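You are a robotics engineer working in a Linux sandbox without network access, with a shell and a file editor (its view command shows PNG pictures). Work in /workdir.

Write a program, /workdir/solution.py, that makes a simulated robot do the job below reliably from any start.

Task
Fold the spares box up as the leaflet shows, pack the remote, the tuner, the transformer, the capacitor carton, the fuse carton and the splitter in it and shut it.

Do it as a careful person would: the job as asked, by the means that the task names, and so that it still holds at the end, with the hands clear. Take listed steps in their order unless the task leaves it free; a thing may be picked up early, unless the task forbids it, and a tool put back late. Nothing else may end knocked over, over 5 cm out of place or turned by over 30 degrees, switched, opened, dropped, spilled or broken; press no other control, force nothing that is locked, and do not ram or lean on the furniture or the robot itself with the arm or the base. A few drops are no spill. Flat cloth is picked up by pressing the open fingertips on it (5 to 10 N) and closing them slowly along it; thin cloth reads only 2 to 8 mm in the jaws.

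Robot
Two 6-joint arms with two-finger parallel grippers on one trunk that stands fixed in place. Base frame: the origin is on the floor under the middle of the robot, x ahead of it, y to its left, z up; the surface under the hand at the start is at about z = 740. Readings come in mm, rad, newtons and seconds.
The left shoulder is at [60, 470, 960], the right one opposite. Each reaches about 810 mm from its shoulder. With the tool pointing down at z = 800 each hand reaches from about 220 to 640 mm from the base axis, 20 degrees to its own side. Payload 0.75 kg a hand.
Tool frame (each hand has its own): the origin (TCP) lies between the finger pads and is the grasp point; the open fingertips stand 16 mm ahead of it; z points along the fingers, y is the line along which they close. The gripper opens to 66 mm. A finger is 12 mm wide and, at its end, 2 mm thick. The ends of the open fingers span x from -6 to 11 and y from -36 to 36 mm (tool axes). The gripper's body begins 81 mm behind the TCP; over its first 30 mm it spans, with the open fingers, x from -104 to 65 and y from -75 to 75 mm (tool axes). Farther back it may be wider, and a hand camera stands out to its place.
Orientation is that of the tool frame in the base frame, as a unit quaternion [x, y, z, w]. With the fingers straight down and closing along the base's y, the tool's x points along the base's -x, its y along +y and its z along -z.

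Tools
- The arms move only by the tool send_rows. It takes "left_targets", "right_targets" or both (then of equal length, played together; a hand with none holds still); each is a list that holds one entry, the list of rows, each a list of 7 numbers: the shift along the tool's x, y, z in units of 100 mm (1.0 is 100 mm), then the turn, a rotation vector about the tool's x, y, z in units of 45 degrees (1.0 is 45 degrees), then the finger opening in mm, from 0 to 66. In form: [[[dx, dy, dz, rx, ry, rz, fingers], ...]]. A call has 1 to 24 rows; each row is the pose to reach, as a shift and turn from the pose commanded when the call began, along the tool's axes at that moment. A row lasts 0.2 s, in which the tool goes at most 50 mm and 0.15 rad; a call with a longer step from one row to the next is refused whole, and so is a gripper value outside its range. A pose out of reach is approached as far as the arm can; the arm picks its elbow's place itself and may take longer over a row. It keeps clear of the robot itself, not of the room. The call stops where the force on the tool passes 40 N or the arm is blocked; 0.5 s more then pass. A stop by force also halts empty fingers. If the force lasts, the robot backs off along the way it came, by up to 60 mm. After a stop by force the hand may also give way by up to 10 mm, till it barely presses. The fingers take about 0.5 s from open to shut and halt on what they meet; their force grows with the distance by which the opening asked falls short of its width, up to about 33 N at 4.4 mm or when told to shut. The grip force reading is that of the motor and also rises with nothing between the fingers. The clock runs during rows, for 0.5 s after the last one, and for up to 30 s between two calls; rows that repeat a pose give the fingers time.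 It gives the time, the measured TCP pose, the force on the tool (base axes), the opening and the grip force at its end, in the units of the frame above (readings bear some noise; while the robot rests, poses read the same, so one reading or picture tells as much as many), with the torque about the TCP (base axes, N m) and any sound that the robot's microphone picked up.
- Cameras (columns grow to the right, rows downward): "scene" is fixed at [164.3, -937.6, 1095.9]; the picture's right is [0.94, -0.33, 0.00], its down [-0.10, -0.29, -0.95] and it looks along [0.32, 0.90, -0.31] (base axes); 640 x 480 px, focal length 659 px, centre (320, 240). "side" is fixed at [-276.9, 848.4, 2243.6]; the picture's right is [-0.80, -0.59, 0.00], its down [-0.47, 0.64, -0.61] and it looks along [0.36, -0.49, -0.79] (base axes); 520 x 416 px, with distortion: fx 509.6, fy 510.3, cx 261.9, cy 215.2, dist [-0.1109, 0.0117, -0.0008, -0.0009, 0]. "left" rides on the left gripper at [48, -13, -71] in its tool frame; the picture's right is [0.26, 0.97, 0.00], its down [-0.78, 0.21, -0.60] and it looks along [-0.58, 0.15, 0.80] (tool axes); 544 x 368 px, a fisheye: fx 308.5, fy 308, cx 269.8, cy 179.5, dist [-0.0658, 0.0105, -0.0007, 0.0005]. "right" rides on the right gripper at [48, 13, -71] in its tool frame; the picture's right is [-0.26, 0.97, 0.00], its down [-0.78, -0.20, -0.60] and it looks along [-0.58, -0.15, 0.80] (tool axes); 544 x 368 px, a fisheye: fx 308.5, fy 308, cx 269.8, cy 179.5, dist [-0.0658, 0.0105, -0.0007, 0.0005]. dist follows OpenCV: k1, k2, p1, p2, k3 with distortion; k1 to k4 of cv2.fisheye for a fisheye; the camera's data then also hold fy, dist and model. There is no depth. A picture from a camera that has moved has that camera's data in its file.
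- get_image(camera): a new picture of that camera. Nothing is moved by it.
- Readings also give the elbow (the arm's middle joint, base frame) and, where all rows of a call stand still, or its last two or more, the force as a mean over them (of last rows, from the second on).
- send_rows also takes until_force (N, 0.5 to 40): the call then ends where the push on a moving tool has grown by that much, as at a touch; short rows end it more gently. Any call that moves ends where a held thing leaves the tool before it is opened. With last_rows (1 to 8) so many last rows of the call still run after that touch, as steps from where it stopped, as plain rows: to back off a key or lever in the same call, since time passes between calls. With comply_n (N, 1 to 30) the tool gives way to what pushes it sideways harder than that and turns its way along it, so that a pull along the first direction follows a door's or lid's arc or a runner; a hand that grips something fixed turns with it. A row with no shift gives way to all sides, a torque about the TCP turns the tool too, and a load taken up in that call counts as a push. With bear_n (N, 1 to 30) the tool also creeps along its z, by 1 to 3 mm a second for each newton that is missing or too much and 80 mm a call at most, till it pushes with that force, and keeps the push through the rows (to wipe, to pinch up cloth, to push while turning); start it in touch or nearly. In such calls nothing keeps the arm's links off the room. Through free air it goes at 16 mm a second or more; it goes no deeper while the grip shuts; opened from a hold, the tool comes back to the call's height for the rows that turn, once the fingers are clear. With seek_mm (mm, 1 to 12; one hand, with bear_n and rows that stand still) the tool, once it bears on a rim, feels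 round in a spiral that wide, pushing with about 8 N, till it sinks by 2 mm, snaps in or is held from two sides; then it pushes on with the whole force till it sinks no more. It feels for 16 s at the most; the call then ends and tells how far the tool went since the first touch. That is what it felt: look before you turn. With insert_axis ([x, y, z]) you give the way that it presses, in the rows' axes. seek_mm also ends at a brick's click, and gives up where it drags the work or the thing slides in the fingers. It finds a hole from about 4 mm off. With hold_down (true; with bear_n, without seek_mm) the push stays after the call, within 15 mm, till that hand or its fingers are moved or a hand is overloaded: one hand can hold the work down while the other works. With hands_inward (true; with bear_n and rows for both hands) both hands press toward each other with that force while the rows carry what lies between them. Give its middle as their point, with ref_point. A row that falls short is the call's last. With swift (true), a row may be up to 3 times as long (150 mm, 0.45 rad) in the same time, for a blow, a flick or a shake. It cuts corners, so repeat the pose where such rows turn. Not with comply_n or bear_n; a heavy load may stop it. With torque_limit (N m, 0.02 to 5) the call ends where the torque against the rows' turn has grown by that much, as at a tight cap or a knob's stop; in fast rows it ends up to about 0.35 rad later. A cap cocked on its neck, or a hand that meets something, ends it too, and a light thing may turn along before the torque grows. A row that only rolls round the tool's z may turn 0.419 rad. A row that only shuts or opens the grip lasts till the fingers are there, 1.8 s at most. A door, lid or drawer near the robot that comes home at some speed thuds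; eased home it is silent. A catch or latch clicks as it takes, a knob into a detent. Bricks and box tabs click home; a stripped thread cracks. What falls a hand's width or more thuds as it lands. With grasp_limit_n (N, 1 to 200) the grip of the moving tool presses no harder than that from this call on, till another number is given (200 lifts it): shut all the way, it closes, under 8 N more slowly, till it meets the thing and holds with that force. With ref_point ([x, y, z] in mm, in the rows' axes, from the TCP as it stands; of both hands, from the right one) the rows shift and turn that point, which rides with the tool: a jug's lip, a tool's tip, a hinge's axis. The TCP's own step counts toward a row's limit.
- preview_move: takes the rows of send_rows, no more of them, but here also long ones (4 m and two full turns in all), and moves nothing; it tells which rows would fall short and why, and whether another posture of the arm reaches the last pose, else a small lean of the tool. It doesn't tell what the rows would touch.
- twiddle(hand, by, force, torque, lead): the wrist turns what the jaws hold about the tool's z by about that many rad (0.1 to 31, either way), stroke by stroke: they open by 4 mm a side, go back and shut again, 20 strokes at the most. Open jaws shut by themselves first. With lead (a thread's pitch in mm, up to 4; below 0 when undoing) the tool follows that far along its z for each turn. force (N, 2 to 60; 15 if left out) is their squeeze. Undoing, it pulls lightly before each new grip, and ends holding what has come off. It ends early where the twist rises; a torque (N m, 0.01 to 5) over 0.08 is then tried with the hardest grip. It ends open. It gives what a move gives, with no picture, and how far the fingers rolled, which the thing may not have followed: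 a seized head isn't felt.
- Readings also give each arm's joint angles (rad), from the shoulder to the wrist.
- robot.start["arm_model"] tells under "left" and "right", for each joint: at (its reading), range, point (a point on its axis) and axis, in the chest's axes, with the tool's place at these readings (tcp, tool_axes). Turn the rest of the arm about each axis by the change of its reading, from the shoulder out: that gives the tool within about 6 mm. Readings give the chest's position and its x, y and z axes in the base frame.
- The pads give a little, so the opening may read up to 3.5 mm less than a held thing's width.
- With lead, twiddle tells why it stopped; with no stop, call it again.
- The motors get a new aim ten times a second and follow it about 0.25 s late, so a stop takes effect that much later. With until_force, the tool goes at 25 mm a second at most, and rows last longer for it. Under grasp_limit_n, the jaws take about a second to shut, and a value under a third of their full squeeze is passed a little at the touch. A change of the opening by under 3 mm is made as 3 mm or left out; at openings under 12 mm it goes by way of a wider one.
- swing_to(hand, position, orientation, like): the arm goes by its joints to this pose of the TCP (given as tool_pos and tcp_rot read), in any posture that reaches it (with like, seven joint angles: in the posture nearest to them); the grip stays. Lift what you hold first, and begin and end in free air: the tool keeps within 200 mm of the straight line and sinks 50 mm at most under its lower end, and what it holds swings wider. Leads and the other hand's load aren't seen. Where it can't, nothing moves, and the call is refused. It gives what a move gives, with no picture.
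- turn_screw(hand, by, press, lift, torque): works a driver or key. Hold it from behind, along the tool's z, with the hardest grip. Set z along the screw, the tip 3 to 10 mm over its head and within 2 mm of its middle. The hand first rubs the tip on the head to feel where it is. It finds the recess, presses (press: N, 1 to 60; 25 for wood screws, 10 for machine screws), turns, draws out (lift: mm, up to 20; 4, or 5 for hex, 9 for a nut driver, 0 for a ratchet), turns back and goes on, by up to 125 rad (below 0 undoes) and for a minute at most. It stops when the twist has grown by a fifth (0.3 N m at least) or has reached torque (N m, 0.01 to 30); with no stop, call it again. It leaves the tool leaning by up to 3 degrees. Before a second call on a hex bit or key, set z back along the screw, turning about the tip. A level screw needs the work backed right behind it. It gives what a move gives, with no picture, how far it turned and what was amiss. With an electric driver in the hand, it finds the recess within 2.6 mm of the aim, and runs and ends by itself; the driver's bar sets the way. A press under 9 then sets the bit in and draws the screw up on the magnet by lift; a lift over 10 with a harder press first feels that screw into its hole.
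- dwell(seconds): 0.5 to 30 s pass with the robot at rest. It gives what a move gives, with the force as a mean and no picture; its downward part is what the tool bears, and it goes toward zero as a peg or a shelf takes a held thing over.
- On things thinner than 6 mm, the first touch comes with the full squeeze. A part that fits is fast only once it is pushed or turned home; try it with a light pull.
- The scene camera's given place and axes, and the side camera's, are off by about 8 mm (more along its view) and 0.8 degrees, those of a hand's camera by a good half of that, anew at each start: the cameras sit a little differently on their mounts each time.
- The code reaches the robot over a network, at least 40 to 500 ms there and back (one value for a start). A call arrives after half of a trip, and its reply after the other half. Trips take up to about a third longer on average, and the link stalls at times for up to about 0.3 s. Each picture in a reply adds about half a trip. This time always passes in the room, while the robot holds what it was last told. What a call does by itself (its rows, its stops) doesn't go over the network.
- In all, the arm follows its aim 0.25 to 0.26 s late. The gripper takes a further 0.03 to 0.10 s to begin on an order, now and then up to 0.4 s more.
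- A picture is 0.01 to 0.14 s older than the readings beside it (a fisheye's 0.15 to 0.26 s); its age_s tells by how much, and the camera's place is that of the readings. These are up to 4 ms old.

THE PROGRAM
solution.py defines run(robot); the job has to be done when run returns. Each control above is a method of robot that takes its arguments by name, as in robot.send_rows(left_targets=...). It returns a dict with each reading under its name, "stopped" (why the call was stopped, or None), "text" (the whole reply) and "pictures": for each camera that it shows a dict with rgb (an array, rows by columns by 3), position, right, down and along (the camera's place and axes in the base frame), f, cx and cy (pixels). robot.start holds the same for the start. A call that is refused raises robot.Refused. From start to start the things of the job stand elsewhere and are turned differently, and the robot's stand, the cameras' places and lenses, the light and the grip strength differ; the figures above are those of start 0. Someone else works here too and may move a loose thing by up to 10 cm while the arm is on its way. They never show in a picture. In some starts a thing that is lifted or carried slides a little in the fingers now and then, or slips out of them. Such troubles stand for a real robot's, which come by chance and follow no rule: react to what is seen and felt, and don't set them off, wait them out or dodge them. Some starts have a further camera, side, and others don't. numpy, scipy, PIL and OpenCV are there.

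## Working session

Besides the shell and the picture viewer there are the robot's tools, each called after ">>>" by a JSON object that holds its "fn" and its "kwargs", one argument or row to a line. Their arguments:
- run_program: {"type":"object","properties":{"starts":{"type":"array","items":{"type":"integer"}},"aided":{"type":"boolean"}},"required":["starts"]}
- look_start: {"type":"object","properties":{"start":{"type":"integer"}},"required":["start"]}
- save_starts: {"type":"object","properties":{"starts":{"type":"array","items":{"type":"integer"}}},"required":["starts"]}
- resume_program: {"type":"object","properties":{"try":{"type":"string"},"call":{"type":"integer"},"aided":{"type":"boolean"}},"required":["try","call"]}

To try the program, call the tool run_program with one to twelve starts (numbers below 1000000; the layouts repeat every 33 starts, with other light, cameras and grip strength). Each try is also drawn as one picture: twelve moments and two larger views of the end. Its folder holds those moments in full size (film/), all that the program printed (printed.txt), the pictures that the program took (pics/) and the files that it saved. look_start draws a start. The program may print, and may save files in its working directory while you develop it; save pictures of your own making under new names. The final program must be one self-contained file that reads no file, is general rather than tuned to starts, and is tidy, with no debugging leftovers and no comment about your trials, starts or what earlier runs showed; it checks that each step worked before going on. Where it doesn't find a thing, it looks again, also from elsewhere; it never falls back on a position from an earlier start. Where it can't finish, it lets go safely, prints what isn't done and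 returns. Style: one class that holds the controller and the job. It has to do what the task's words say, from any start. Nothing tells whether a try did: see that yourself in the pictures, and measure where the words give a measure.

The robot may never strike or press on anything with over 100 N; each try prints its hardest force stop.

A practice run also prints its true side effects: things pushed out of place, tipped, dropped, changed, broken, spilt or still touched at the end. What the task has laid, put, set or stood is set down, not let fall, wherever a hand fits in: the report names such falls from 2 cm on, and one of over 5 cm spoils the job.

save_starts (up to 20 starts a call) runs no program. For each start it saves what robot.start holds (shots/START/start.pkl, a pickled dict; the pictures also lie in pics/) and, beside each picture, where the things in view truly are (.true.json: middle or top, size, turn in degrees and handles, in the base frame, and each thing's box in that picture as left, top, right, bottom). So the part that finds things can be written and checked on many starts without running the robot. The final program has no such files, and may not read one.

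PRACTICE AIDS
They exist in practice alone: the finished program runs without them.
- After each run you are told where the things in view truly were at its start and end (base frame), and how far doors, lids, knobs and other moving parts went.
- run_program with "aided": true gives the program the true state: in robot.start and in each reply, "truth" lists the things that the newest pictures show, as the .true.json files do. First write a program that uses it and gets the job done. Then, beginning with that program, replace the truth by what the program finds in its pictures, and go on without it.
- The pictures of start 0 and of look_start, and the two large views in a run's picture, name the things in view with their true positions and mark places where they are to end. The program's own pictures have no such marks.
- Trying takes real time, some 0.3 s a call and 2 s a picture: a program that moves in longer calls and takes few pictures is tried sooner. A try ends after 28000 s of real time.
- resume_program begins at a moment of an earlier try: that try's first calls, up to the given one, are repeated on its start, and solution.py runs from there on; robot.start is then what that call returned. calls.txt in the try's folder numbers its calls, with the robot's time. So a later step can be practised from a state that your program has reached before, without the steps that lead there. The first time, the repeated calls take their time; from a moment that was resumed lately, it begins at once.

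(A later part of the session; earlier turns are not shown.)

```bash
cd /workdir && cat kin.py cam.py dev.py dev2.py
```

```text
import numpy as np
from scipy.spatial.transform import Rotation as Ro
L1=np.hypot(300,60); A1=np.arctan2(60,300); L2=300.0; L3=199.6
SG={'left':-1.0,'right':1.0}
LO=np.array([-3.054,-1.815,0.035,-3.054,-1.8326,-3.054]); HI=np.array([3.054,1.2217,3.1067,3.054,2.199,3.054])
def Rz(a): c,s=np.cos(a),np.sin(a); return np.array([[c,-s,0],[s,c,0],[0,0,1.]])
def Ry(a): c,s=np.cos(a),np.sin(a); return np.array([[c,0,s],[0,1.,0],[-s,0,c]])
def Rx(a): c,s=np.cos(a),np.sin(a); return np.array([[1.,0,0],[0,c,-s],[0,s,c]])
def sh(h): return np.array([60.,-470*SG[h],960.])
def q6(q): return np.array([q[0],q[1],q[3],q[4],q[5],q[6]])
def fk(h,q,full=False):
    s=SG[h]; R=Rz(s*q[0]); e=sh(h)+R@Ry(q[1]+A1)@[0,0,L1]
    R=R@Ry(q[1]+q[2]); w=e+R@[0,0,L2]
    R=R@Rz(s*q[3])@Ry(q[4])@Rz(s*q[5]); p=w+R@[0,0,L3]
    return (p,R,e,w) if full else (p,R)
def ik(h,p,R):
    s=SG[h]; w=p-R[:,2]*L3-sh(h); az=np.arctan2(w[1],w[0]); r=np.hypot(w[0],w[1]); d=np.hypot(r,w[2])
    c=(d*d-L1*L1-L2*L2)/(2*L1*L2)
    if abs(c)>1: return None
    b=np.arccos(c); a=np.arctan2(r,w[2])-np.arctan2(L2*np.sin(b),L1+L2*np.cos(b))
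    q1=a-A1; q2=b+A1
    M=(Rz(az)@Ry(q1+q2)).T@R
    q4=np.arccos(np.clip(M[2,2],-1,1)); q3=np.arctan2(M[1,2],M[0,2]); q5=np.arctan2(M[2,1],-M[2,0])
    return np.array([s*az,q1,q2,s*q3,q4,s*q5])
if __name__=='__main__':
    import pickle
    np.set_printoptions(precision=3,suppress=True,linewidth=200)
    for n in range(0,33,4):
        s=pickle.load(open(f'shots/{n}/start.pkl','rb'))
        for h in SG:
            q=q6(s[h+'_joint angles']); p,R=fk(h,q); Rm=Ro.from_quat(s[h+'_tcp_rot']).as_matrix()
            c=s['pictures'][h]; C=np.c_[c['right'],c['down'],c['along']]
            print(n,h,p-s[h+'_tool_pos'],Ro.from_matrix(R.T@Rm).as_rotvec(),ik(h,p,R)-q,Rm.T@(c['position']-s[h+'_tool_pos']),Rm.T@c['along'],c['f'],c['cx'],c['cy'],c['rgb'].shape)
import numpy as np, cv2
def camR(c): return np.c_[c['right'],c['down'],c['along']]
def proj(c,P,pos=None,R=None):
    pos=c['position'] if pos is None else pos; R=camR(c) if R is None else R
    X=(np.asarray(P,float)-pos)@R; fy=c.get('fy',c['f']); m=c.get('model')
    if m=='fisheye':
        r=np.hypot(X[...,0],X[...,1])+1e-9; t=np.arctan2(r,X[...,2]); k=c['dist']; t2=t*t
        s=t*(1+t2*(k[0]+t2*(k[1]+t2*(k[2]+t2*k[3]))))/r; x,y=X[...,0]*s,X[...,1]*s
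    else:
        z=np.maximum(X[...,2],1e-3); x,y=X[...,0]/z,X[...,1]/z
        if m:
            k1,k2,p1,p2,k3=c['dist']; r2=np.minimum(x*x+y*y,1.5); s=1+r2*(k1+r2*(k2+r2*k3))
            x,y=x*s+2*p1*x*y+p2*(r2+2*x*x),y*s+p1*(r2+2*y*y)+2*p2*x*y
    return np.stack([c['cx']+c['f']*x,c['cy']+fy*y],-1)
def rect(c,org,yaw,x0,x1,y0,y1,k=2,z=742.6,pos=None,R=None):
    xs,ys=np.meshgrid(np.arange(x0,x1,1/k),np.arange(y1,y0,-1/k)); a=np.radians(yaw)
    P=np.stack([org[0]+xs*np.cos(a)-ys*np.sin(a),org[1]+xs*np.sin(a)+ys*np.cos(a),xs*0+z],-1)
    u=proj(c,P,pos,R).astype(np.float32)
    return cv2.remap(c['rgb'][...,::-1].copy(),u[...,0],u[...,1],cv2.INTER_CUBIC)
import numpy as np, pickle, time, os, sys
from scipy.spatial.transform import Rotation as Ro
from kin import *
np.set_printoptions(precision=1,suppress=True,linewidth=200)
def rv(R): return Ro.from_matrix(R).as_rotvec()
def mat(v): return Ro.from_rotvec(v).as_matrix()
def unit(v): v=np.asarray(v,float); return v/np.linalg.norm(v)
def tool(az,tilt=0,roll=0):
    """fingers lean by tilt toward azimuth az; roll 0: camera on the side opposite to az (degrees)"""
    return Rz(np.radians(az))@Ry(np.pi-np.radians(tilt))@Rz(np.radians(roll))
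class Dev:
    def __init__(s,robot):
        s.r=robot; s.log=[('start',{},robot.start)]; s.f=open('log.txt','w'); s.take(robot.start)
        s.cmd={h:(s.p[h].copy(),s.R[h].copy()) for h in SG}; s.g={h:(66 if robot.start[h+'_opening']>64 else robot.start[h+'_opening']) for h in SG}
        s.truth={}
    def say(s,*a): print(*a,file=s.f,flush=True)
    def take(s,r):
        if 'left_tool_pos' in r:
            s.last=r
            s.q={h:q6(r[h+'_joint angles']) for h in SG}
            s.p={h:np.array(r[h+'_tool_pos']) for h in SG}; s.R={h:Ro.from_quat(r[h+'_tcp_rot']).as_matrix() for h in SG}
    def call(s,name,**kw):
        r=getattr(s.r,name)(**kw); s.take(r)
        s.log.append((name,kw,r)); return r
    def save(s): pickle.dump(s.log,open('log.pkl','wb'))
    def pic(s,cam):
        r=s.call('get_image',camera=cam); r['pictures'][cam]['q']=s.q.copy()
        for t in r.get('truth',[]): s.truth[t['name']]=t
        s.say(len(s.log)-1,'pic',cam,s.angles(r)); return r['pictures'][cam]
    def angles(s,r):
        o=''
        for t in r.get('truth',[]):
            if 'now' in t and t['name'].startswith('spares'): o+=' %s=%.1f'%(''.join(w[0] if w!='wall' else 'W' for w in t['name'].split()[2:]),t['now'])
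            if t['name']=='spares box': o+=' box=%s,%s,%s'%(t['centre'],t['yaw'],t['tilt'])
        return o
    def go(s,paths,v=30,w=0.14,hold=0,tag='',**kw):
        """paths: hand -> list of (p,R[,grip]); the same number of points for both hands"""
        n=len(next(iter(paths.values()))); rows={h:[] for h in paths}; cur={h:(*s.cmd[h],s.g[h]) for h in paths}
        for i in range(n):
            nx={}
            for h in paths:
                e=paths[h][i]; nx[h]=(cur[h][0] if e[0] is None else np.array(e[0],float),cur[h][1] if e[1] is None else e[1],e[2] if len(e)>2 else cur[h][2])
            k=max(1,int(np.ceil(max(max(np.linalg.norm(nx[h][0]-cur[h][0])/v,np.linalg.norm(rv(cur[h][1].T@nx[h][1]))/w) for h in paths)-1e-6)))
            for h in paths:
                d=rv(cur[h][1].T@nx[h][1])
                for j in range(1,k+1): rows[h].append((cur[h][0]+(nx[h][0]-cur[h][0])*j/k,cur[h][1]@mat(d*j/k),nx[h][2]))
            cur=nx
        for h in paths: rows[h]+=[rows[h][-1]]*hold
        N=len(rows[h])
        for a in range(0,N,24):
            arg={}
            for h in paths:
                p0,R0=s.cmd[h]
                arg[h+'_targets']=[[[*map(float,R0.T@(p-p0)/100),*map(float,rv(R0.T@R)/(np.pi/4)),float(g)] for p,R,g in rows[h][a:a+24]]]
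            r=s.call('send_rows',**arg,**kw)
            odd=[k+': '+str(r[k]) for k in r if k not in s.r.start and 'mean force' not in k and 'allow a turn' not in k]
            for h in paths:
                p,R,g=rows[h][a:a+24][-1]; s.g[h]=g
                s.cmd[h]=(p,R)
                s.say(len(s.log)-1,tag,h[0],'t=%.1f'%r['time_s'],'p',s.p[h],'err',s.p[h]-p,np.degrees(rv(s.R[h]@R.T)),'F',np.array(r[h+'_wrist_force']),'g',r[h+'_opening'],r['stopped'] or '',*odd)
                if r['stopped'] or any(k.startswith(h+' hand out') for k in r) or 'bear_n' in kw or 'comply_n' in kw: s.cmd[h]=(s.p[h].copy(),s.R[h].copy())
            if r['stopped']: break
        return r
    def to(s,h,p=None,R=None,g=None,**kw): return s.go({h:[(p,R,s.g[h] if g is None else g)]},**kw)
import numpy as np, pickle, time, os, sys
from dev import *
KP=np.array([92,300,190,55,100,15.])
def jac(h,q):
    p,R=fk(h,q); J=np.zeros((6,6))
    for k in range(6):
        p2,R2=fk(h,q+np.eye(6)[k]*1e-5); J[:3,k]=(p2-p)/1e-2; J[3:,k]=rv(R2@R.T)/1e-5
    return J
def band(h,q):
    p,R,e,w=fk(h,q,True); u=Rz(SG[h]*q[0])[:,0]; a,b,c=(e-sh(h))@u/300,(w-e)@u/300,(p-w)@u/300
    g1=a+.65*b+.2*c; g2=b+.3*c
    return np.array([0,-18.8*g1,-5.5*g2,0,-8.6*c,0])/1e3,np.array([4.4,2.6+8.3*abs(g1),4.5+4.4*abs(g2),2.7,2.2,5.2])/1e3
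def axes(z,y):
    z=unit(z); y=np.array(y,float); y=unit(y-z*(y@z)); return np.c_[np.cross(y,z),y,z]
CAL0={'left':(np.radians([1.2,.8,-1.1,-3.6,.9,-.7]),np.array([-.2,-2.3,0])),'right':(np.radians([.4,.8,-1.2,-2.9,3.4,2.1]),np.array([5.1,5.7,0]))}
class W:
    """waypoint: tool point `at` is at p (box frame), axes R (box frame), grip g, push F"""
    def __init__(s,p=None,R=None,g=None,F=(0,0,0),at=(4.4,0,16)): s.p,s.R,s.g,s.F,s.at=p,R,g,np.array(F,float),np.array(at,float)
class Dev2(Dev):
    def __init__(s,robot,cal=CAL0):
        super().__init__(robot); s.cal=cal
        if robot.start['time_s']>0:
            t=robot.start['time_s']; f=max((float(f[:-4]),f) for f in os.listdir('/workdir/st') if float(f[:-4])<=t+.6)[1]; s.say('state',f,t)
            s.__dict__.update(pickle.load(open('/workdir/st/'+f,'rb')))
            for h in SG:
                if s.bias[h].any() and s.last['time_s']>0 and hasattr(robot,'swing_to'):
                    c,hw=band(h,s.q[h]); s.cmd[h]=fk(h,s.q[h]+c+hw*s.dir[h]); s.aim[h]=s.true(h); s.bias[h]=np.zeros(6)
            return
        s.dir={h:np.zeros(6) for h in SG}; s.bias={h:np.zeros(6) for h in SG}; s.F={h:np.zeros(3) for h in SG}; s.n0=0
        s.cmd={h:(s.p[h]+[2,0,9],tool(0)) for h in SG}; s.aim={h:s.true(h) for h in SG}
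        s.box(robot.start)
    def keep(s):
        if s.last['time_s']<0: return
        os.makedirs('/workdir/st',exist_ok=True); d={k:getattr(s,k) for k in('dir','bias','F','cmd','aim','g','bo','bR')}; d['n0']=s.n0+len(s.log)-1
        pickle.dump(d,open('/workdir/st/%.1f.pkl'%s.last['time_s'],'wb')); s.say('KEPT call',d['n0'])
    def box(s,r):
        for t in r.get('truth',[]):
            if t['name']=='spares box': s.bo=np.r_[t['centre'][:2],740]; s.bR=Rz(np.radians(t['yaw']))
    def pic(s,cam,upd=True):
        c=super().pic(cam)
        if upd: s.box(s.log[-1][2])
        return c
    def true(s,h,q=None):
        p,R=fk(h,(s.q[h] if q is None else q)+s.cal[h][0]); return p+s.cal[h][1],R
    def tip(s,h,at=(4.4,0,16)):
        p,R=s.true(h); return s.bR.T@(p+R@at-s.bo)
    def inv(s,h,p,R):
        q=ik(h,p-s.cal[h][1],R)
        if q is None: raise ValueError('reach %s %s'%(h,p))
        q=q-s.cal[h][0]
        if (q<LO).any() or (q>HI).any(): raise ValueError('limit %s %s %s'%(h,p,q.round(2).tolist()))
        if q[4]<.2: s.say('SINGULAR',h,q.round(2).tolist())
        return q
    def run(s,left=None,right=None,v=25,w=0.11,hold=0,tag='',learn=False,quiet=False,**kw):
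        paths={h:(x if isinstance(x,list) else [x]) for h,x in (('left',left),('right',right)) if x is not None}
        n=max(map(len,paths.values())); rows={h:[] for h in paths}; cur={h:(*s.aim[h],s.g[h],s.F[h]) for h in paths}
        for i in range(n):
            nx={}; at={}
            for h in paths:
                e=paths[h][min(i,len(paths[h])-1)]; R=cur[h][1] if e.R is None else s.bR@e.R; at[h]=e.at
                p=cur[h][0]+cur[h][1]@e.at if e.p is None else s.bo+s.bR@np.array(e.p,float)
                nx[h]=(p-R@e.at,R,cur[h][2] if e.g is None else e.g,s.bR@e.F)
            k=max(1,int(np.ceil(max(max(np.linalg.norm(nx[h][0]-cur[h][0])/v,np.linalg.norm(rv(cur[h][1].T@nx[h][1]))/w) for h in paths)-1e-6)))
            for h in paths:
                (p0,R0,g0,F0),(p1,R1,g1,F1)=cur[h],nx[h]; d=rv(R0.T@R1); a,b=p0+R0@at[h],p1+R1@at[h]
                for j in range(1,k+1):
                    u=j/k; R=R0@mat(d*u); rows[h].append((a+(b-a)*u-R@at[h],R,g1,F0+(F1-F0)*u))
            cur=nx
        for h in paths: rows[h]+=[rows[h][-1]]*hold
        cm={}
        for h in paths:
            q0=s.inv(h,*s.aim[h]); out=[]
            for p,R,g,F in rows[h]:
                q=s.inv(h,p,R); s.dir[h]=np.clip(s.dir[h]+(q-q0)/.001,-1,1); q0=q; c,hw=band(h,q)
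                qc=q+c+s.bias[h]+hw*s.dir[h]+(jac(h,q)[:3].T@F/KP if F.any() else 0); out.append((*fk(h,qc),g,p,R,F,q,qc))
            cm[h]=out
        full={h:[] for h in paths}; prev={h:s.cmd[h] for h in paths}; lim=3 if kw.get('swift') else 1
        for i in range(len(out)):
            k=int(max(max(np.linalg.norm(cm[h][i][0]-prev[h][0])/48,np.linalg.norm(rv(prev[h][1].T@cm[h][i][1]))/.145) for h in paths)/lim)+1
            for h in paths:
                e=cm[h][i]; d=rv(prev[h][1].T@e[1])
                for j in range(1,k+1): full[h].append((prev[h][0]+(e[0]-prev[h][0])*j/k,prev[h][1]@mat(d*j/k),*e[2:]))
                prev[h]=e[:2]
        for a in range(0,len(full[h]),24):
            arg={}; end={}
            for h in paths:
                p0,R0=s.cmd[h]; out=[]
                for pc,Rc,g,p,R,F,q,qc in full[h][a:a+24]:
                    out.append([*map(float,R0.T@(pc-p0)/100),*map(float,rv(R0.T@Rc)/(np.pi/4)),float(g)])
                arg[h+'_targets']=[out]; s.cmd[h]=(pc,Rc); s.aim[h]=(p,R); s.g[h]=g; s.F[h]=F; end[h]=(q,qc)
            r=s.call('send_rows',**arg,**kw)
            odd=[k+': '+str(r[k]) for k in r if k not in s.r.start and 'mean force' not in k and 'allow a turn' not in k and 'stops so' not in k]
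            for h in paths:
                q,qc=end[h]; p,R=s.aim[h]; pt,Rt=s.true(h); a_=at[h]; s.log[-1][2]['qc_'+h]=qc
                if not quiet or odd: s.say(s.n0+len(s.log)-1,tag,h[0],'at',s.tip(h,a_),'err',s.bR.T@(pt+Rt@a_-p-R@a_),'F',s.bR.T@np.array(r[h+'_wrist_force']),'g',r[h+'_opening'],(r['stopped'] or '')[:70],*odd); odd=[]
                if r['stopped'] or any(k.startswith(h+' hand out') for k in r):
                    s.cmd[h]=(s.p[h].copy(),s.R[h].copy()); s.aim[h]=s.true(h); s.F[h]=np.zeros(3)
                elif learn: s.cmd[h]=fk(h,s.q[h]+qc-q)
            if r['stopped']: break
        return r
    def ang(s,name):
        return s.truth['spares box '+name]['now']
def lean(x,y,close):
    """fingers point down, leaning by x, y degrees toward box +X, +Y; close: direction of tool y"""
    return axes([np.tan(np.radians(x)),np.tan(np.radians(y)),-1],close)
```

```bash
cd /workdir && cat fit0.py cal0.py fing.py lag2.py top.py
```

```text
import numpy as np,cv2,pickle
from scipy.ndimage import map_coordinates
from cam import *; from kin import *
from dev import rv,mat
T=2.6
HALF=[(0,-190.5),(48,-190.5),(50,-193.5),(80,-193.5),(82,-190.5),(113,-190.5),(114,-147),(156,-147),(164.5,-128),(164.5,124),(156,142),(116,142),(130,151),(142,166),(152,190),(152,296),(111,311),(100,352),(0,352)]
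def outline(H,step=5):
    P=[];N=[]
    for sg in (1,-1):
        for a,b in zip(H[:-1],H[1:]):
            a=np.array(a,float);b=np.array(b,float);L=np.linalg.norm(b-a)
            if L<12: continue
            t=(b-a)/L
            for u in np.linspace(4,L-4,max(1,int(L/step))):
                p=a+t*u; P.append([sg*p[0],p[1],0]); N.append([sg*t[1],-t[0],0])
    return np.array(P),np.array(N)
def feats(c):
    im=cv2.GaussianBlur(c['rgb'].astype(np.float32),(0,0),0.7)
    return im
def search(c,im,P,N,pos,R,rng):
    P=P.copy(); P[:,2]+=np.where(((pos-P)*N).sum(1)>0,0,T)
    t=np.cross(N,[0,0,1.]); u=proj(c,P,pos,R); d=proj(c,P+t,pos,R)-u; n=np.c_[d[:,1],-d[:,0]]; n/=np.linalg.norm(n,axis=1)[:,None]+1e-9
    n*=np.sign(((proj(c,P+N,pos,R)-u)*n).sum(1))[:,None]
    s=np.arange(-rng-3,rng+3.1,0.5); U=u[:,None]+n[:,None]*s[None,:,None]
    V=np.stack([map_coordinates(im[...,k],[U[...,1],U[...,0]],order=1,cval=np.nan) for k in range(3)],-1)
    ch=np.log(V[...,0]+5)-np.log(V[...,1]+5)
    g=V[:,5:-7,0]-V[:,7:-5,0]; ok=(ch[:,:-12]>0.04)&(ch[:,12:]<-0.08)&(V[:,12:,1]>45)
    g=np.nan_to_num(g*ok); j=g.argmax(1); i=np.arange(len(P)); j=np.clip(j,1,g.shape[1]-2)
    a,b,e=g[i,j-1],g[i,j],g[i,j+1]; good=(b>8)&(a>0)&(e>0)&(b>=a)&(b>=e)
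    o=s[j+6]+0.25*(a-e)/np.minimum(a-2*b+e,-1e-6)
    return P[good],(u+n*o[:,None])[good],n[good]
def fitcam(c,P,N,rngs=(35,25,15,10,6,4,3,3)):
    im=feats(c); x=np.zeros(6); p0,R0=c['position'],camR(c); u_,_,v_=np.linalg.svd(R0); R0=u_@v_
    pose=lambda x:(p0+x[:3],mat(x[3:])@R0)
    sig=np.array([12,12,12,.06,.06,.06])
    for rng in rngs:
        Q,u,n=search(c,im,P,N,*pose(x),rng)
        f=lambda x:((proj(c,Q,*pose(x))-u)*n).sum(1)
        for it in range(4):
            r=f(x); J=np.stack([(f(x+np.eye(6)[k]*sig[k]*1e-3)-r)/1e-3 for k in range(6)],1)
            sc=rng/5; w=1/(1+(r/sc)**2)/(2*sc)**2
            H=J.T@(J*w[:,None])+np.eye(6); x-=sig*np.linalg.solve(H,J.T@(w*r)+x/sig)
    return pose(x),x,np.median(abs(f(x))),len(Q),np.sqrt(np.diag(np.linalg.inv(H)))*sig
if __name__=='__main__':
    np.set_printoptions(precision=1,suppress=True,linewidth=200)
    L=pickle.load(open('runs/005_start0/log.pkl','rb'))
    P,N=outline(HALF); Rb=Rz(np.radians(-6)); o=np.array([394,-49,740.]); Pw=P@Rb.T+o; Nw=N@Rb.T
    ims=[]
    for i,(nm,kw,r) in enumerate(L[:30]):
        for k,c in r['pictures'].items():
            (p,R),x,e,n,sd=fitcam(c,Pw,Nw)
            print(i,k,x[:3],np.degrees(x[3:]),'%.2f'%e,n,sd[:3])
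            if i in (2,3,9,15,16):
                im=rect(c,o,-6,-10,180,-210,370,k=2,pos=p,R=R)
                cv2.polylines(im,[np.int32((np.array(HALF)*[2,-2]+[20,740])*8)],False,(0,0,255),1,cv2.LINE_AA,3)
                for x in (116.5,): cv2.line(im,(int(2*x+20),0),(int(2*x+20),1200),(255,0,0),1)
                for y in (-91.6,91.6,139.6,312.5,-139.7): cv2.line(im,(0,int(740-2*y)),(100,int(740-2*y)),(255,0,0),1)
                ims.append(im)
    cv2.imwrite('v/a.png',np.hstack(ims))
from fit0 import *
import fing,sys
from scipy.optimize import least_squares
from dev import Ro
np.set_printoptions(precision=1,suppress=True,linewidth=200)
G=np.array([9.33,-0.47,0.35,2.07,0.21,0.42,0.05,0.09,0,0.07])
L=pickle.load(open('runs/005_start0/log.pkl','rb'))
P,N=outline(HALF); Rb=Rz(np.radians(-6)); o=np.array([394,-49,740.]); Pw=P@Rb.T+o; Nw=N@Rb.T
def grav(h,q):
    p,R,e,w=fk(h,q,True); S=sh(h); az=Rz(SG[h]*q[0]); a1=az[:,1]; Rf=az@Ry(q[1]+q[2]); a3=Rf[:,2]*SG[h]; a4=(Rf@Rz(SG[h]*q[3]))[:,1]
    ms=[(0.8,(S+e)/2,1),(0.9,(e+w)/2,2),(1.0,w+R[:,2]*90-R[:,0]*10,5)]
    tq=lambda o,a,k:sum(m*np.cross(c-o,[0,0,-9.81e-3])@a for m,c,j in ms if j>=k)
    return np.array([0,tq(S,a1,1),tq(e,a1,2),tq(w,a3,3),tq(w,a4,4),tq(w,R[:,2]*SG[h],5)])
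for h in SG:
    obs=[]
    for i,(nm,kw,r) in enumerate(L[:30]):
        if 'left_tool_pos' in r: q=q6(r[h+'_joint angles'])
        c=r['pictures'].get(h)
        if c is None: continue
        if i==0: xm,okf,uf,nf,_=fing.fit(h,c,G); c0=c
        (p,R),x,e,n,sd=fitcam(c,Pw,Nw); obs.append((i,c,q,search(c,feats(c),Pw,Nw,p,R,3)))
    Pf=fing.edges(G)[0][okf]
    sg=np.r_[fing.sig,[.03]*6,0.01,0.01,0.01,.02,.02,[8]*3,[.03]*3,[2,2,.006]]
    for name,mask in (('offsets',[1]*12+[0]*11+[1]*3),('+sag',[1]*17+[0]*6+[1]*3),('+tcp',[1]*26),('tcp only',[1]*6+[0]*11+[1]*9)):
        def cam(v,q,k):
            v=v*sg; p,R=fk(h,q+v[6:12]+np.r_[0,v[12:17]]*grav(h,q)); p=p+R@v[17:20]; R=R@mat(v[20:23]); p=Rz(v[25])@(p-o)+o+[v[23],v[24],0]; R=Rz(v[25])@R
            R=mat(k[3:]*.002)@R; p=p+k[:3]*.5
            mp,mR=fing.pose(h,v[:6]); return p+R@mp,R@mR,p,R
        def res(z):
            v=z[:26]*mask; K=z[26:].reshape(-1,6)
            return np.concatenate([z,((proj(c0,Pf,*fing.pose(h,v[:6]*sg[:6]))-uf[okf])*nf[okf]).sum(1)]+[((proj(c,Q,*cam(v,q,k)[:2])-u)*n).sum(1)*.7 for (i,c,q,(Q,u,n)),k in zip(obs,K)])
        r=least_squares(res,np.zeros(26+6*len(obs)),max_nfev=12); v=r.x[:26]*mask*sg; K=r.x[26:].reshape(-1,6)
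        print(h,name,'cost %.0f'%r.cost,'Krms %.2f'%np.sqrt((K**2).mean()),'mount',v[:3],'dq',np.degrees(v[6:12]),'sag',np.degrees(v[12:17]),'tcp',v[17:20],np.degrees(v[20:23]),v[23:25])
        if name=='+tcp':
            for (i,c,q,_),k in zip(obs,K):
                p,R=fk(h,q); _,_,p2,R2=cam(r.x[:26],q,k); print('   ',i,p2-p,np.degrees(rv(R.T@R2)),k)
import numpy as np,cv2,pickle
from scipy.ndimage import map_coordinates
from scipy.optimize import least_squares
from cam import *; from kin import *
from dev import rv,mat,Ro
MP={'left':np.array([48.0,-12.6,-71.6]),'right':np.array([48.2,12.8,-69.4])}
def mountR(h):
    s=SG[h]; a=np.array([-0.5772,-0.153*s,0.8021]); r=np.array([-0.256*s,0.9667,0]); r-=a*(r@a)/(a@a); a/=np.linalg.norm(a); r/=np.linalg.norm(r)
    return np.c_[r,np.cross(a,r),a]
def edges(g,half=33):
    xa,xb,sb,ta,sx,sy,dy,sby,dz,dy2=g; P=[];D=[];K=[]; half=half+dy
    for sg in (1,-1):
        for u in np.linspace(.2,.8,6): P.append([xa+(xb-xa)*u,sg*(half+dy2*(1-u)),16+dz]); D.append([-sg,0,0])
        for u in np.arange(3,40,2.): P.append([xb-sb*u,sg*(half+sby*u),16+dz-u]); D.append([-sg*sb,0,-sg])
        for u in np.arange(3,30,2.): P.append([xa+sx*u,sg*(half+ta+sy*u),16+dz-u]); D.append([sg*sx,sy,-sg]); D[-1]=[-v for v in D[-1]]
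    return np.array(P),np.array(D)
def pose(h,x): return MP[h]+x[:3],mat(x[3:])@mountR(h)
def search(c,im,P,D,pos,R,rng):
    u=proj(c,P,pos,R); d=proj(c,P+D*.1,pos,R)-u; n=np.c_[-d[:,1],d[:,0]]; n/=np.linalg.norm(n,axis=1)[:,None]
    s=np.arange(-rng-3,rng+3.1,0.5); U=u[:,None]+n[:,None]*s[None,:,None]
    V=map_coordinates(im,[U[...,1],U[...,0]],order=1,mode='nearest')
    g=(V[:,7:-5]-V[:,5:-7])*(V[:,:-12]<70)*(V[:,12:]>V[:,:-12]*1.5+15); j=np.clip(g.argmax(1),1,g.shape[1]-2); i=np.arange(len(P))
    a,b,e=g[i,j-1],g[i,j],g[i,j+1]; good=(b>6)&(a>0)&(e>0)&(b>=a)&(b>=e)
    o=s[j+6]+0.25*(a-e)/np.minimum(a-2*b+e,-1e-6)
    return good,u+n*o[:,None],n
sig=np.array([2.7,2.7,2.7,.005,.005,.005])
def fit(h,c,g,x=None,rngs=(30,20,12,8,4,3,3),half=33):
    im=cv2.GaussianBlur(c['rgb'].astype(np.float32).mean(2),(0,0),.7); x=np.zeros(6) if x is None else x.copy(); P,D=edges(g,half)
    for rng in rngs:
        ok,u,n=search(c,im,P,D,*pose(h,x),rng)
        f=lambda x:((proj(c,P[ok],*pose(h,x))-u[ok])*n[ok]).sum(1)
        for it in range(3):
            r=f(x); J=np.stack([(f(x+np.eye(6)[k]*sig[k]*1e-3)-r)/1e-3 for k in range(6)],1)
            sc=rng/5; w=1/(1+(r/sc)**2)/(2*sc)**2
            H=J.T@(J*w[:,None])+np.eye(6); x-=sig*np.linalg.solve(H,J.T@(w*r)+x/sig)
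    return x,ok,u,n,f(x)
if __name__=='__main__':
    np.set_printoptions(precision=2,suppress=True,linewidth=200)
    C=[(h,pickle.load(open(f'shots/{s}/start.pkl','rb'))['pictures'][h]) for s in range(33) for h in SG]
    g=np.array([9.5,-1,.17,0.,.26,.26,0,0,0,0]); X=[None]*66
    for it in range(7):
        F=[fit(h,c,g,x,(30,20,12,8) if it==0 else (12,8,4) if it<3 else (4,3)) for (h,c),x in zip(C,X)]; X=[f[0] for f in F]
        G=len(g); X=np.array(X)
        for _ in range(3):
            H=np.zeros((G+6*66,)*2); b=np.zeros(G+6*66); gs=np.array([1,1,.1,1,.1,.1,1,.1,.01,.3]); Ps=[edges(g+np.eye(G)[k]*gs[k]*1e-3)[0] for k in range(G)]; P=edges(g)[0]; rr=[]
            for k,((h,c),(x,ok,u,n,_)) in enumerate(zip(C,F)):
                f=lambda P,x:((proj(c,P[ok],*pose(h,x))-u[ok])*n[ok]).sum(1); x=X[k]; r=f(P,x); rr+=list(r)
                J=np.stack([(f(Q,x)-r)*1e3 for Q in Ps]+[(f(P,x+np.eye(6)[j]*sig[j]*1e-3)-r)*1e3 for j in range(6)],1); w=1/(1+(r/(1 if it>1 else 4))**2)
                ix=np.r_[:G,G+6*k:G+6*k+6]; H[np.ix_(ix,ix)]+=J.T@(J*w[:,None]); b[ix]+=J.T@(w*r)
            H+=np.eye(len(H)); b[G:]+=(X/sig).ravel(); d=np.linalg.solve(H,b); g=g-d[:G]*gs; X=X-d[G:].reshape(-1,6)*sig
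        X=list(X)
        print(g,np.median(np.abs(rr)),np.mean([f[1].mean() for f in F]))
    X=np.array(X); print(X[::2].mean(0)/sig,X[1::2].mean(0)/sig,X.std(0)/sig,X[0],X[1])
    print([ '%.1f/%d'%(np.median(abs(f[4])),f[1].sum()) for f in F])
    ims=[]
    for k in (0,1,10,11,18,19):
        h,c=C[k]; im=cv2.resize(np.uint8(255*(c['rgb'][...,::-1]/255.)**0.6),None,fx=2,fy=2,interpolation=cv2.INTER_CUBIC)
        for u in proj(c,edges(g)[0],*pose(h,X[k]))*2+.5: cv2.circle(im,tuple(map(int,u)),1,(0,0,255),-1)
        ims.append(im[160:460,230:860])
    cv2.imwrite('v/a.png',np.vstack([np.hstack(ims[::2]),np.hstack(ims[1::2])]))
import pickle,sys
from dev import *
from scipy.optimize import least_squares
def feat(h,q):
    p,R,e,w=fk(h,q,True); S=sh(h); u=Rz(SG[h]*q[0])[:,0]
    return np.array([(e-S)@u,(w-e)@u,(p-w)@u])/300
D=[]
for f in ('runs/006_start0/log.pkl','runs/006_start9/log.pkl'):
    L=pickle.load(open(f,'rb')); s=L[0][2]
    for h in SG:
        c=(np.array(s[h+'_tool_pos']),tool(0)); o=[]
        for nm,kw,r in L:
            if nm!='send_rows': continue
            row=kw[h+'_targets'][0][-1]; p0,R0=c; c=(p0+R0@row[:3]*100,R0@mat(np.array(row[3:6])*np.pi/4))
            q=q6(r[h+'_joint angles']); o.append((c,ik(h,*c)-ik(h,p0,R0),q,feat(h,q)))
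        D.append((h,[x for i,x in enumerate(o) if i%11]))
def errs(k,off): h,o=D[k]; return np.array([ik(h,c[0]+off,c[1])-q for c,_,q,_ in o])*1000
def solve(offs,show=False):
    E=np.vstack([errs(k,offs[3*k:3*k+3]) for k in range(4)]); S=np.vstack([[x[1] for x in o] for h,o in D]); F=np.vstack([[x[3] for x in o] for h,o in D]); res=[]
    who=np.repeat(range(4),60)
    for j in range(6):
        m=abs(S[:,j])>.03; s=np.sign(S[:,j]); g=[0*s,F[:,0]*1+F[:,1]*.65+F[:,2]*.2,F[:,1]+F[:,2]*.3,0*s,F[:,2],0*s][j]
        A=np.c_[s,g,s*abs(g)][m]; x=np.linalg.lstsq(A,E[m,j],rcond=None)[0]; r=E[m,j]-A@x; res.append(r)
        if show: print(j,x,'rms %.1f'%r.std(),'bias',np.array([r[who[m]==k].mean() for k in range(4)]),'width',np.array([(r*s[m])[who[m]==k].mean() for k in range(4)]),'g',g.min().round(2),g.max().round(2))
    return np.concatenate(res)
r=least_squares(lambda o:np.r_[solve(o),o*.1],np.zeros(12)); print(r.x.reshape(4,3)); solve(r.x,True)
import pickle,json,glob
from fit0 import *
def truth(s):
    d={}
    for f in glob.glob(f'/workdir/shots/{s}/pics/*.true.json'):
        for t in json.load(open(f))['things']: d[t['name']]=t
    return d
if __name__=='__main__':
    ims=[]
    for s in range(33):
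        st=pickle.load(open(f'/workdir/shots/{s}/start.pkl','rb')); k=0.27
        im=rect(st['pictures']['scene'],[0,0],90,-720,620,-850,-100,k=k,z=740)
        px=lambda x,y:(int((y+720)*k),int((x-100)*k))
        for x in (200,300,400,500,600): cv2.line(im,px(x,-720),px(x,620),(255,255,255) if x==300 else (90,90,90),1)
        cv2.line(im,px(100,0),px(850,0),(90,90,90),1)
        for y in (470,-470): cv2.circle(im,px(60,y),int(590*k),(0,0,255),1)
        cv2.putText(im,str(s),(3,18),0,0.6,(0,255,255),2); ims.append(im)
    ims+=[ims[0]*0]*2
    cv2.imwrite('v/a.png',np.vstack([np.hstack(ims[i:i+5]) for i in range(0,35,5)]))
```

>>> {"fn": "run_program", "kwargs": {
  "starts": [0,9,20],
  "aided": true
}}

```text
start 0: the program ran to its end; ended at 438 s after 272 calls; force stops 0; side effects: none; picture: runs/044_start0/film.png
truly, at the start (base frame, mm): spares box middle [394.0, -49.0, 741.0], turned -6.0 degrees; remote middle [394.0, 402.0, 749.0], turned -175.0 degrees; spares box inside top [394.0, -47.0, 743.0], turned -6.0 degrees; tuner middle [415.0, -426.0, 748.0], turned -163.0 degrees; transformer middle [597.0, 379.0, 756.0], turned -124.0 degrees; capacitor carton middle [445.0, -330.0, 755.0], turned 98.0 degrees; fuse carton middle [555.0, -458.0, 751.0], turned -68.0 degrees; splitter middle [327.0, -318.0, 750.0], turned 14.0 degrees; spares box inner wall middle [376.0, -218.0, 741.0], turned to 0.0 degrees (shut 90.0, open 0.0); spares box wall top middle [379.0, -191.0, 741.0], turned to -0.0 degrees (shut 90.0, open 0.0); spares box back wall middle [406.0, 66.0, 741.0], turned to -0.0 degrees (shut 90.0, open 0.0); spares box left back ear middle [266.0, 80.0, 741.0], turned to 0.0 degrees (shut 90.0, open 0.0);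 spares box front wall middle [382.0, -164.0, 741.0], turned to -0.0 degrees (shut 90.0, open 0.0); reflector screen middle [470.0, -563.0, 785.0], turned -90.0 degrees; spares box left side middle [254.0, -34.0, 741.0], turned to 0.0 degrees (shut 90.0, open 0.0); spares box right front ear middle [522.0, -180.0, 741.0], turned to -0.0 degrees (shut 90.0, open 0.0)
truly, at the end (base frame, mm): spares box middle [394.0, -49.0, 741.0], turned -6.0 degrees; remote middle [394.0, 402.0, 749.0], turned -175.0 degrees; spares box inside top [394.0, -47.0, 743.0], turned -6.0 degrees; tuner middle [415.0, -426.0, 748.0], turned -163.0 degrees; transformer middle [597.0, 379.0, 756.0], turned -124.0 degrees; capacitor carton middle [445.0, -330.0, 755.0], turned 98.0 degrees; fuse carton middle [555.0, -458.0, 751.0], turned -68.0 degrees; splitter middle [327.0, -318.0, 750.0], turned 14.0 degrees; valve carton middle [318.0, 563.0, 775.0], turned -80.0 degrees; reflector screen middle [470.0, -563.0, 785.0], turned -90.0 degrees; spares box lid flap middle [428.0, 282.0, 741.0], turned to 0.0 degrees (shut 90.0, open 0.0); heat paste bottle middle [360.0, 622.0, 784.0], turned -100.0 degrees; spares box inner wall middle [376.0, -218.0, 741.0], turned to 0.0 degrees (shut 90.0, open 0.0); spares box wall top middle [379.0, -191.0, 741.0], turned to -0.0 degrees (shut 90.0, open 0.0); spares box left lid wing middle [287.0, 193.0, 741.0], turned to 0.0 degrees (shut 90.0, open 0.0); spares box front wall middle [382.0, -164.0, 741.0], turned to -0.0 degrees (shut 90.0, open 0.0)
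truly, parts that move: spares box inner wall turns from 90 (shut) to 0 (open) degrees: 0 at the start, 0 to 0 on the way, 0 at the end; spares box wall top turns from 90 (shut) to 0 (open) degrees: -0 at the start, -0 to -0 on the way, -0 at the end; spares box back wall turns from 90 (shut) to 0 (open) degrees: -0 at the start, -0 to -0 on the way, -0 at the end; spares box left back ear turns from 90 (shut) to 0 (open) degrees: 0 at the start, 0 to 0 on the way, 0 at the end; spares box front wall turns from 90 (shut) to 0 (open) degrees: -0 at the start, -0 to -0 on the way, -0 at the end; spares box left side turns from 90 (shut) to 0 (open) degrees: 0 at the start, 0 to 0 on the way, 0 at the end; spares box right front ear turns from 90 (shut) to 0 (open) degrees: -0 at the start, -0 to -0 on the way, -0 at the end; spares box lid flap turns from 90 (shut) to 0 (open) degrees: 0 at the start, 0 to 0 on the way, 0 at the end

start 9: the program ran to its end; ended at 345 s after 273 calls; force stops 0; side effects: none; picture: runs/044_start9/film.png
truly, at the start (base frame, mm): spares box middle [493.0, 5.0, 741.0], turned -5.0 degrees; remote middle [341.0, 432.0, 749.0], turned 80.0 degrees; spares box inside top [493.0, 6.0, 743.0], turned -5.0 degrees; tuner middle [618.0, -251.0, 748.0], turned 50.0 degrees; transformer middle [506.0, 398.0, 756.0], turned -24.0 degrees; capacitor carton middle [382.0, -247.0, 755.0], turned 90.0 degrees; fuse carton middle [309.0, -255.0, 751.0], turned 64.0 degrees; splitter middle [481.0, -255.0, 750.0], turned 174.0 degrees; spares box left back ear middle [362.0, 131.0, 741.0], turned to 0.0 degrees (shut 90.0, open 0.0); spares box left lid wing middle [381.0, 244.0, 741.0], turned to 0.0 degrees (shut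 90.0, open 0.0); spares box back wall middle [502.0, 120.0, 741.0], turned to -0.0 degrees (shut 90.0, open 0.0); spares box lid middle [511.0, 230.0, 741.0], turned to 0.0 degrees (shut 90.0, open 0.0); spares box left side middle [353.0, 16.0, 741.0], turned to 0.0 degrees (shut 90.0, open 0.0); spares box left front ear middle [343.0, -101.0, 741.0], turned to -0.0 degrees (shut 90.0, open 0.0); spares box lid flap middle [519.0, 336.0, 741.0], turned to 0.0 degrees (shut 90.0, open 0.0); spares box right lid wing middle [641.0, 223.0, 741.0], turned to 0.0 degrees (shut 90.0, open 0.0)
truly, at the end (base frame, mm): spares box middle [493.0, 5.0, 741.0], turned -5.0 degrees; remote middle [341.0, 432.0, 749.0], turned 80.0 degrees; spares box inside top [493.0, 6.0, 743.0], turned -5.0 degrees; tuner middle [618.0, -251.0, 748.0], turned 50.0 degrees; transformer middle [506.0, 398.0, 756.0], turned -24.0 degrees; capacitor carton middle [382.0, -247.0, 755.0], turned 90.0 degrees; fuse carton middle [309.0, -255.0, 751.0], turned 64.0 degrees; splitter middle [481.0, -255.0, 750.0], turned 174.0 degrees; reflector screen middle [470.0, -513.0, 785.0], turned -90.0 degrees; valve carton middle [318.0, 613.0, 775.0], turned -80.0 degrees; spares box left lid wing middle [381.0, 244.0, 741.0], turned to 0.0 degrees (shut 90.0, open 0.0); spares box lid flap middle [519.0, 336.0, 741.0], turned to 0.0 degrees (shut 90.0, open 0.0); folded dipole middle [470.0, -608.0, 758.0], turned -90.0 degrees; heat paste bottle middle [360.0, 672.0, 784.0], turned -100.0 degrees; spares box lid middle [511.0, 230.0, 741.0], turned to 0.0 degrees (shut 90.0, open 0.0); spares box left back ear middle [362.0, 131.0, 741.0], turned to 0.0 degrees (shut 90.0, open 0.0)
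truly, parts that move: spares box left back ear turns from 90 (shut) to 0 (open) degrees: 0 at the start, 0 to 0 on the way, 0 at the end; spares box left lid wing turns from 90 (shut) to 0 (open) degrees: 0 at the start, 0 to 0 on the way, 0 at the end; spares box back wall turns from 90 (shut) to 0 (open) degrees: -0 at the start, -0 to -0 on the way, -0 at the end; spares box lid turns from 90 (shut) to 0 (open) degrees: 0 at the start, 0 to 0 on the way, 0 at the end; spares box left side turns from 90 (shut) to 0 (open) degrees: 0 at the start, 0 to 0 on the way, 0 at the end; spares box left front ear turns from 90 (shut) to 0 (open) degrees: -0 at the start, -0 to -0 on the way, -0 at the end; spares box lid flap turns from 90 (shut) to 0 (open) degrees: 0 at the start, 0 to 0 on the way, 0 at the end; spares box right lid wing turns from 90 (shut) to 0 (open) degrees: 0 at the start, 0 to 0 on the way, 0 at the end

start 20: the program ran to its end; ended at 413 s after 264 calls; force stops 0; side effects: none; picture: runs/044_start20/film.png
truly, at the start (base frame, mm): spares box middle [392.0, -119.0, 741.0], turned -3.0 degrees; remote middle [367.0, 411.0, 749.0], turned 22.0 degrees; spares box inside top [392.0, -117.0, 743.0], turned -3.0 degrees; tuner middle [622.0, -313.0, 748.0], turned -90.0 degrees; transformer middle [549.0, 290.0, 756.0], turned -61.0 degrees; capacitor carton middle [351.0, -387.0, 755.0], turned 174.0 degrees; fuse carton middle [427.0, -403.0, 751.0], turned 91.0 degrees; splitter middle [563.0, -420.0, 750.0], turned 2.0 degrees; spares box lid middle [403.0, 107.0, 741.0], turned to 0.0 degrees (shut 90.0, open 0.0); spares box left lid wing middle [273.0, 116.0, 741.0], turned to 0.0 degrees (shut 90.0,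 open 0.0); spares box back wall middle [398.0, -4.0, 741.0], turned to -0.0 degrees (shut 90.0, open 0.0); spares box left back ear middle [257.0, 3.0, 741.0], turned to 0.0 degrees (shut 90.0, open 0.0); spares box lid flap middle [408.0, 213.0, 741.0], turned to 0.0 degrees (shut 90.0, open 0.0); spares box inner wall middle [384.0, -289.0, 741.0], turned to 0.0 degrees (shut 90.0, open 0.0); spares box wall top middle [385.0, -262.0, 741.0], turned to -0.0 degrees (shut 90.0, open 0.0); spares box right lid wing middle [534.0, 104.0, 741.0], turned to 0.0 degrees (shut 90.0, open 0.0)
truly, at the end (base frame, mm): spares box middle [392.0, -119.0, 741.0], turned -3.0 degrees; remote middle [367.0, 411.0, 749.0], turned 22.0 degrees; spares box inside top [392.0, -117.0, 743.0], turned -3.0 degrees; tuner middle [622.0, -313.0, 748.0], turned -90.0 degrees; transformer middle [549.0, 290.0, 756.0], turned -61.0 degrees; capacitor carton middle [351.0, -387.0, 755.0], turned 174.0 degrees; fuse carton middle [427.0, -403.0, 751.0], turned 91.0 degrees; splitter middle [563.0, -420.0, 750.0], turned 2.0 degrees; valve carton middle [318.0, 513.0, 775.0], turned -80.0 degrees; spares box inner wall middle [384.0, -289.0, 741.0], turned to 0.0 degrees (shut 90.0, open 0.0); heat paste bottle middle [360.0, 572.0, 784.0], turned -100.0 degrees; spares box wall top middle [385.0, -262.0, 741.0], turned to -0.0 degrees (shut 90.0, open 0.0); spares box front wall middle [386.0, -235.0, 741.0], turned to -0.0 degrees (shut 90.0, open 0.0); spares box left front ear middle [246.0, -230.0, 741.0], turned to -0.0 degrees (shut 90.0, open 0.0); fuse tin middle [318.0, 631.0, 769.0], turned -80.0 degrees; reflector screen middle [470.0, -613.0, 785.0], turned -90.0 degrees
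truly, parts that move: spares box lid turns from 90 (shut) to 0 (open) degrees: 0 at the start, 0 to 0 on the way, 0 at the end; spares box left lid wing turns from 90 (shut) to 0 (open) degrees: 0 at the start, 0 to 0 on the way, 0 at the end; spares box back wall turns from 90 (shut) to 0 (open) degrees: -0 at the start, -0 to -0 on the way, -0 at the end; spares box left back ear turns from 90 (shut) to 0 (open) degrees: 0 at the start, 0 to 0 on the way, 0 at the end; spares box lid flap turns from 90 (shut) to 0 (open) degrees: 0 at the start, 0 to 0 on the way, 0 at the end; spares box inner wall turns from 90 (shut) to 0 (open) degrees: 0 at the start, 0 to 0 on the way, 0 at the end; spares box wall top turns from 90 (shut) to 0 (open) degrees: -0 at the start, -0 to -0 on the way, -0 at the end; spares box right lid wing turns from 90 (shut) to 0 (open) degrees: 0 at the start, 0 to 0 on the way, 0 at the end
```

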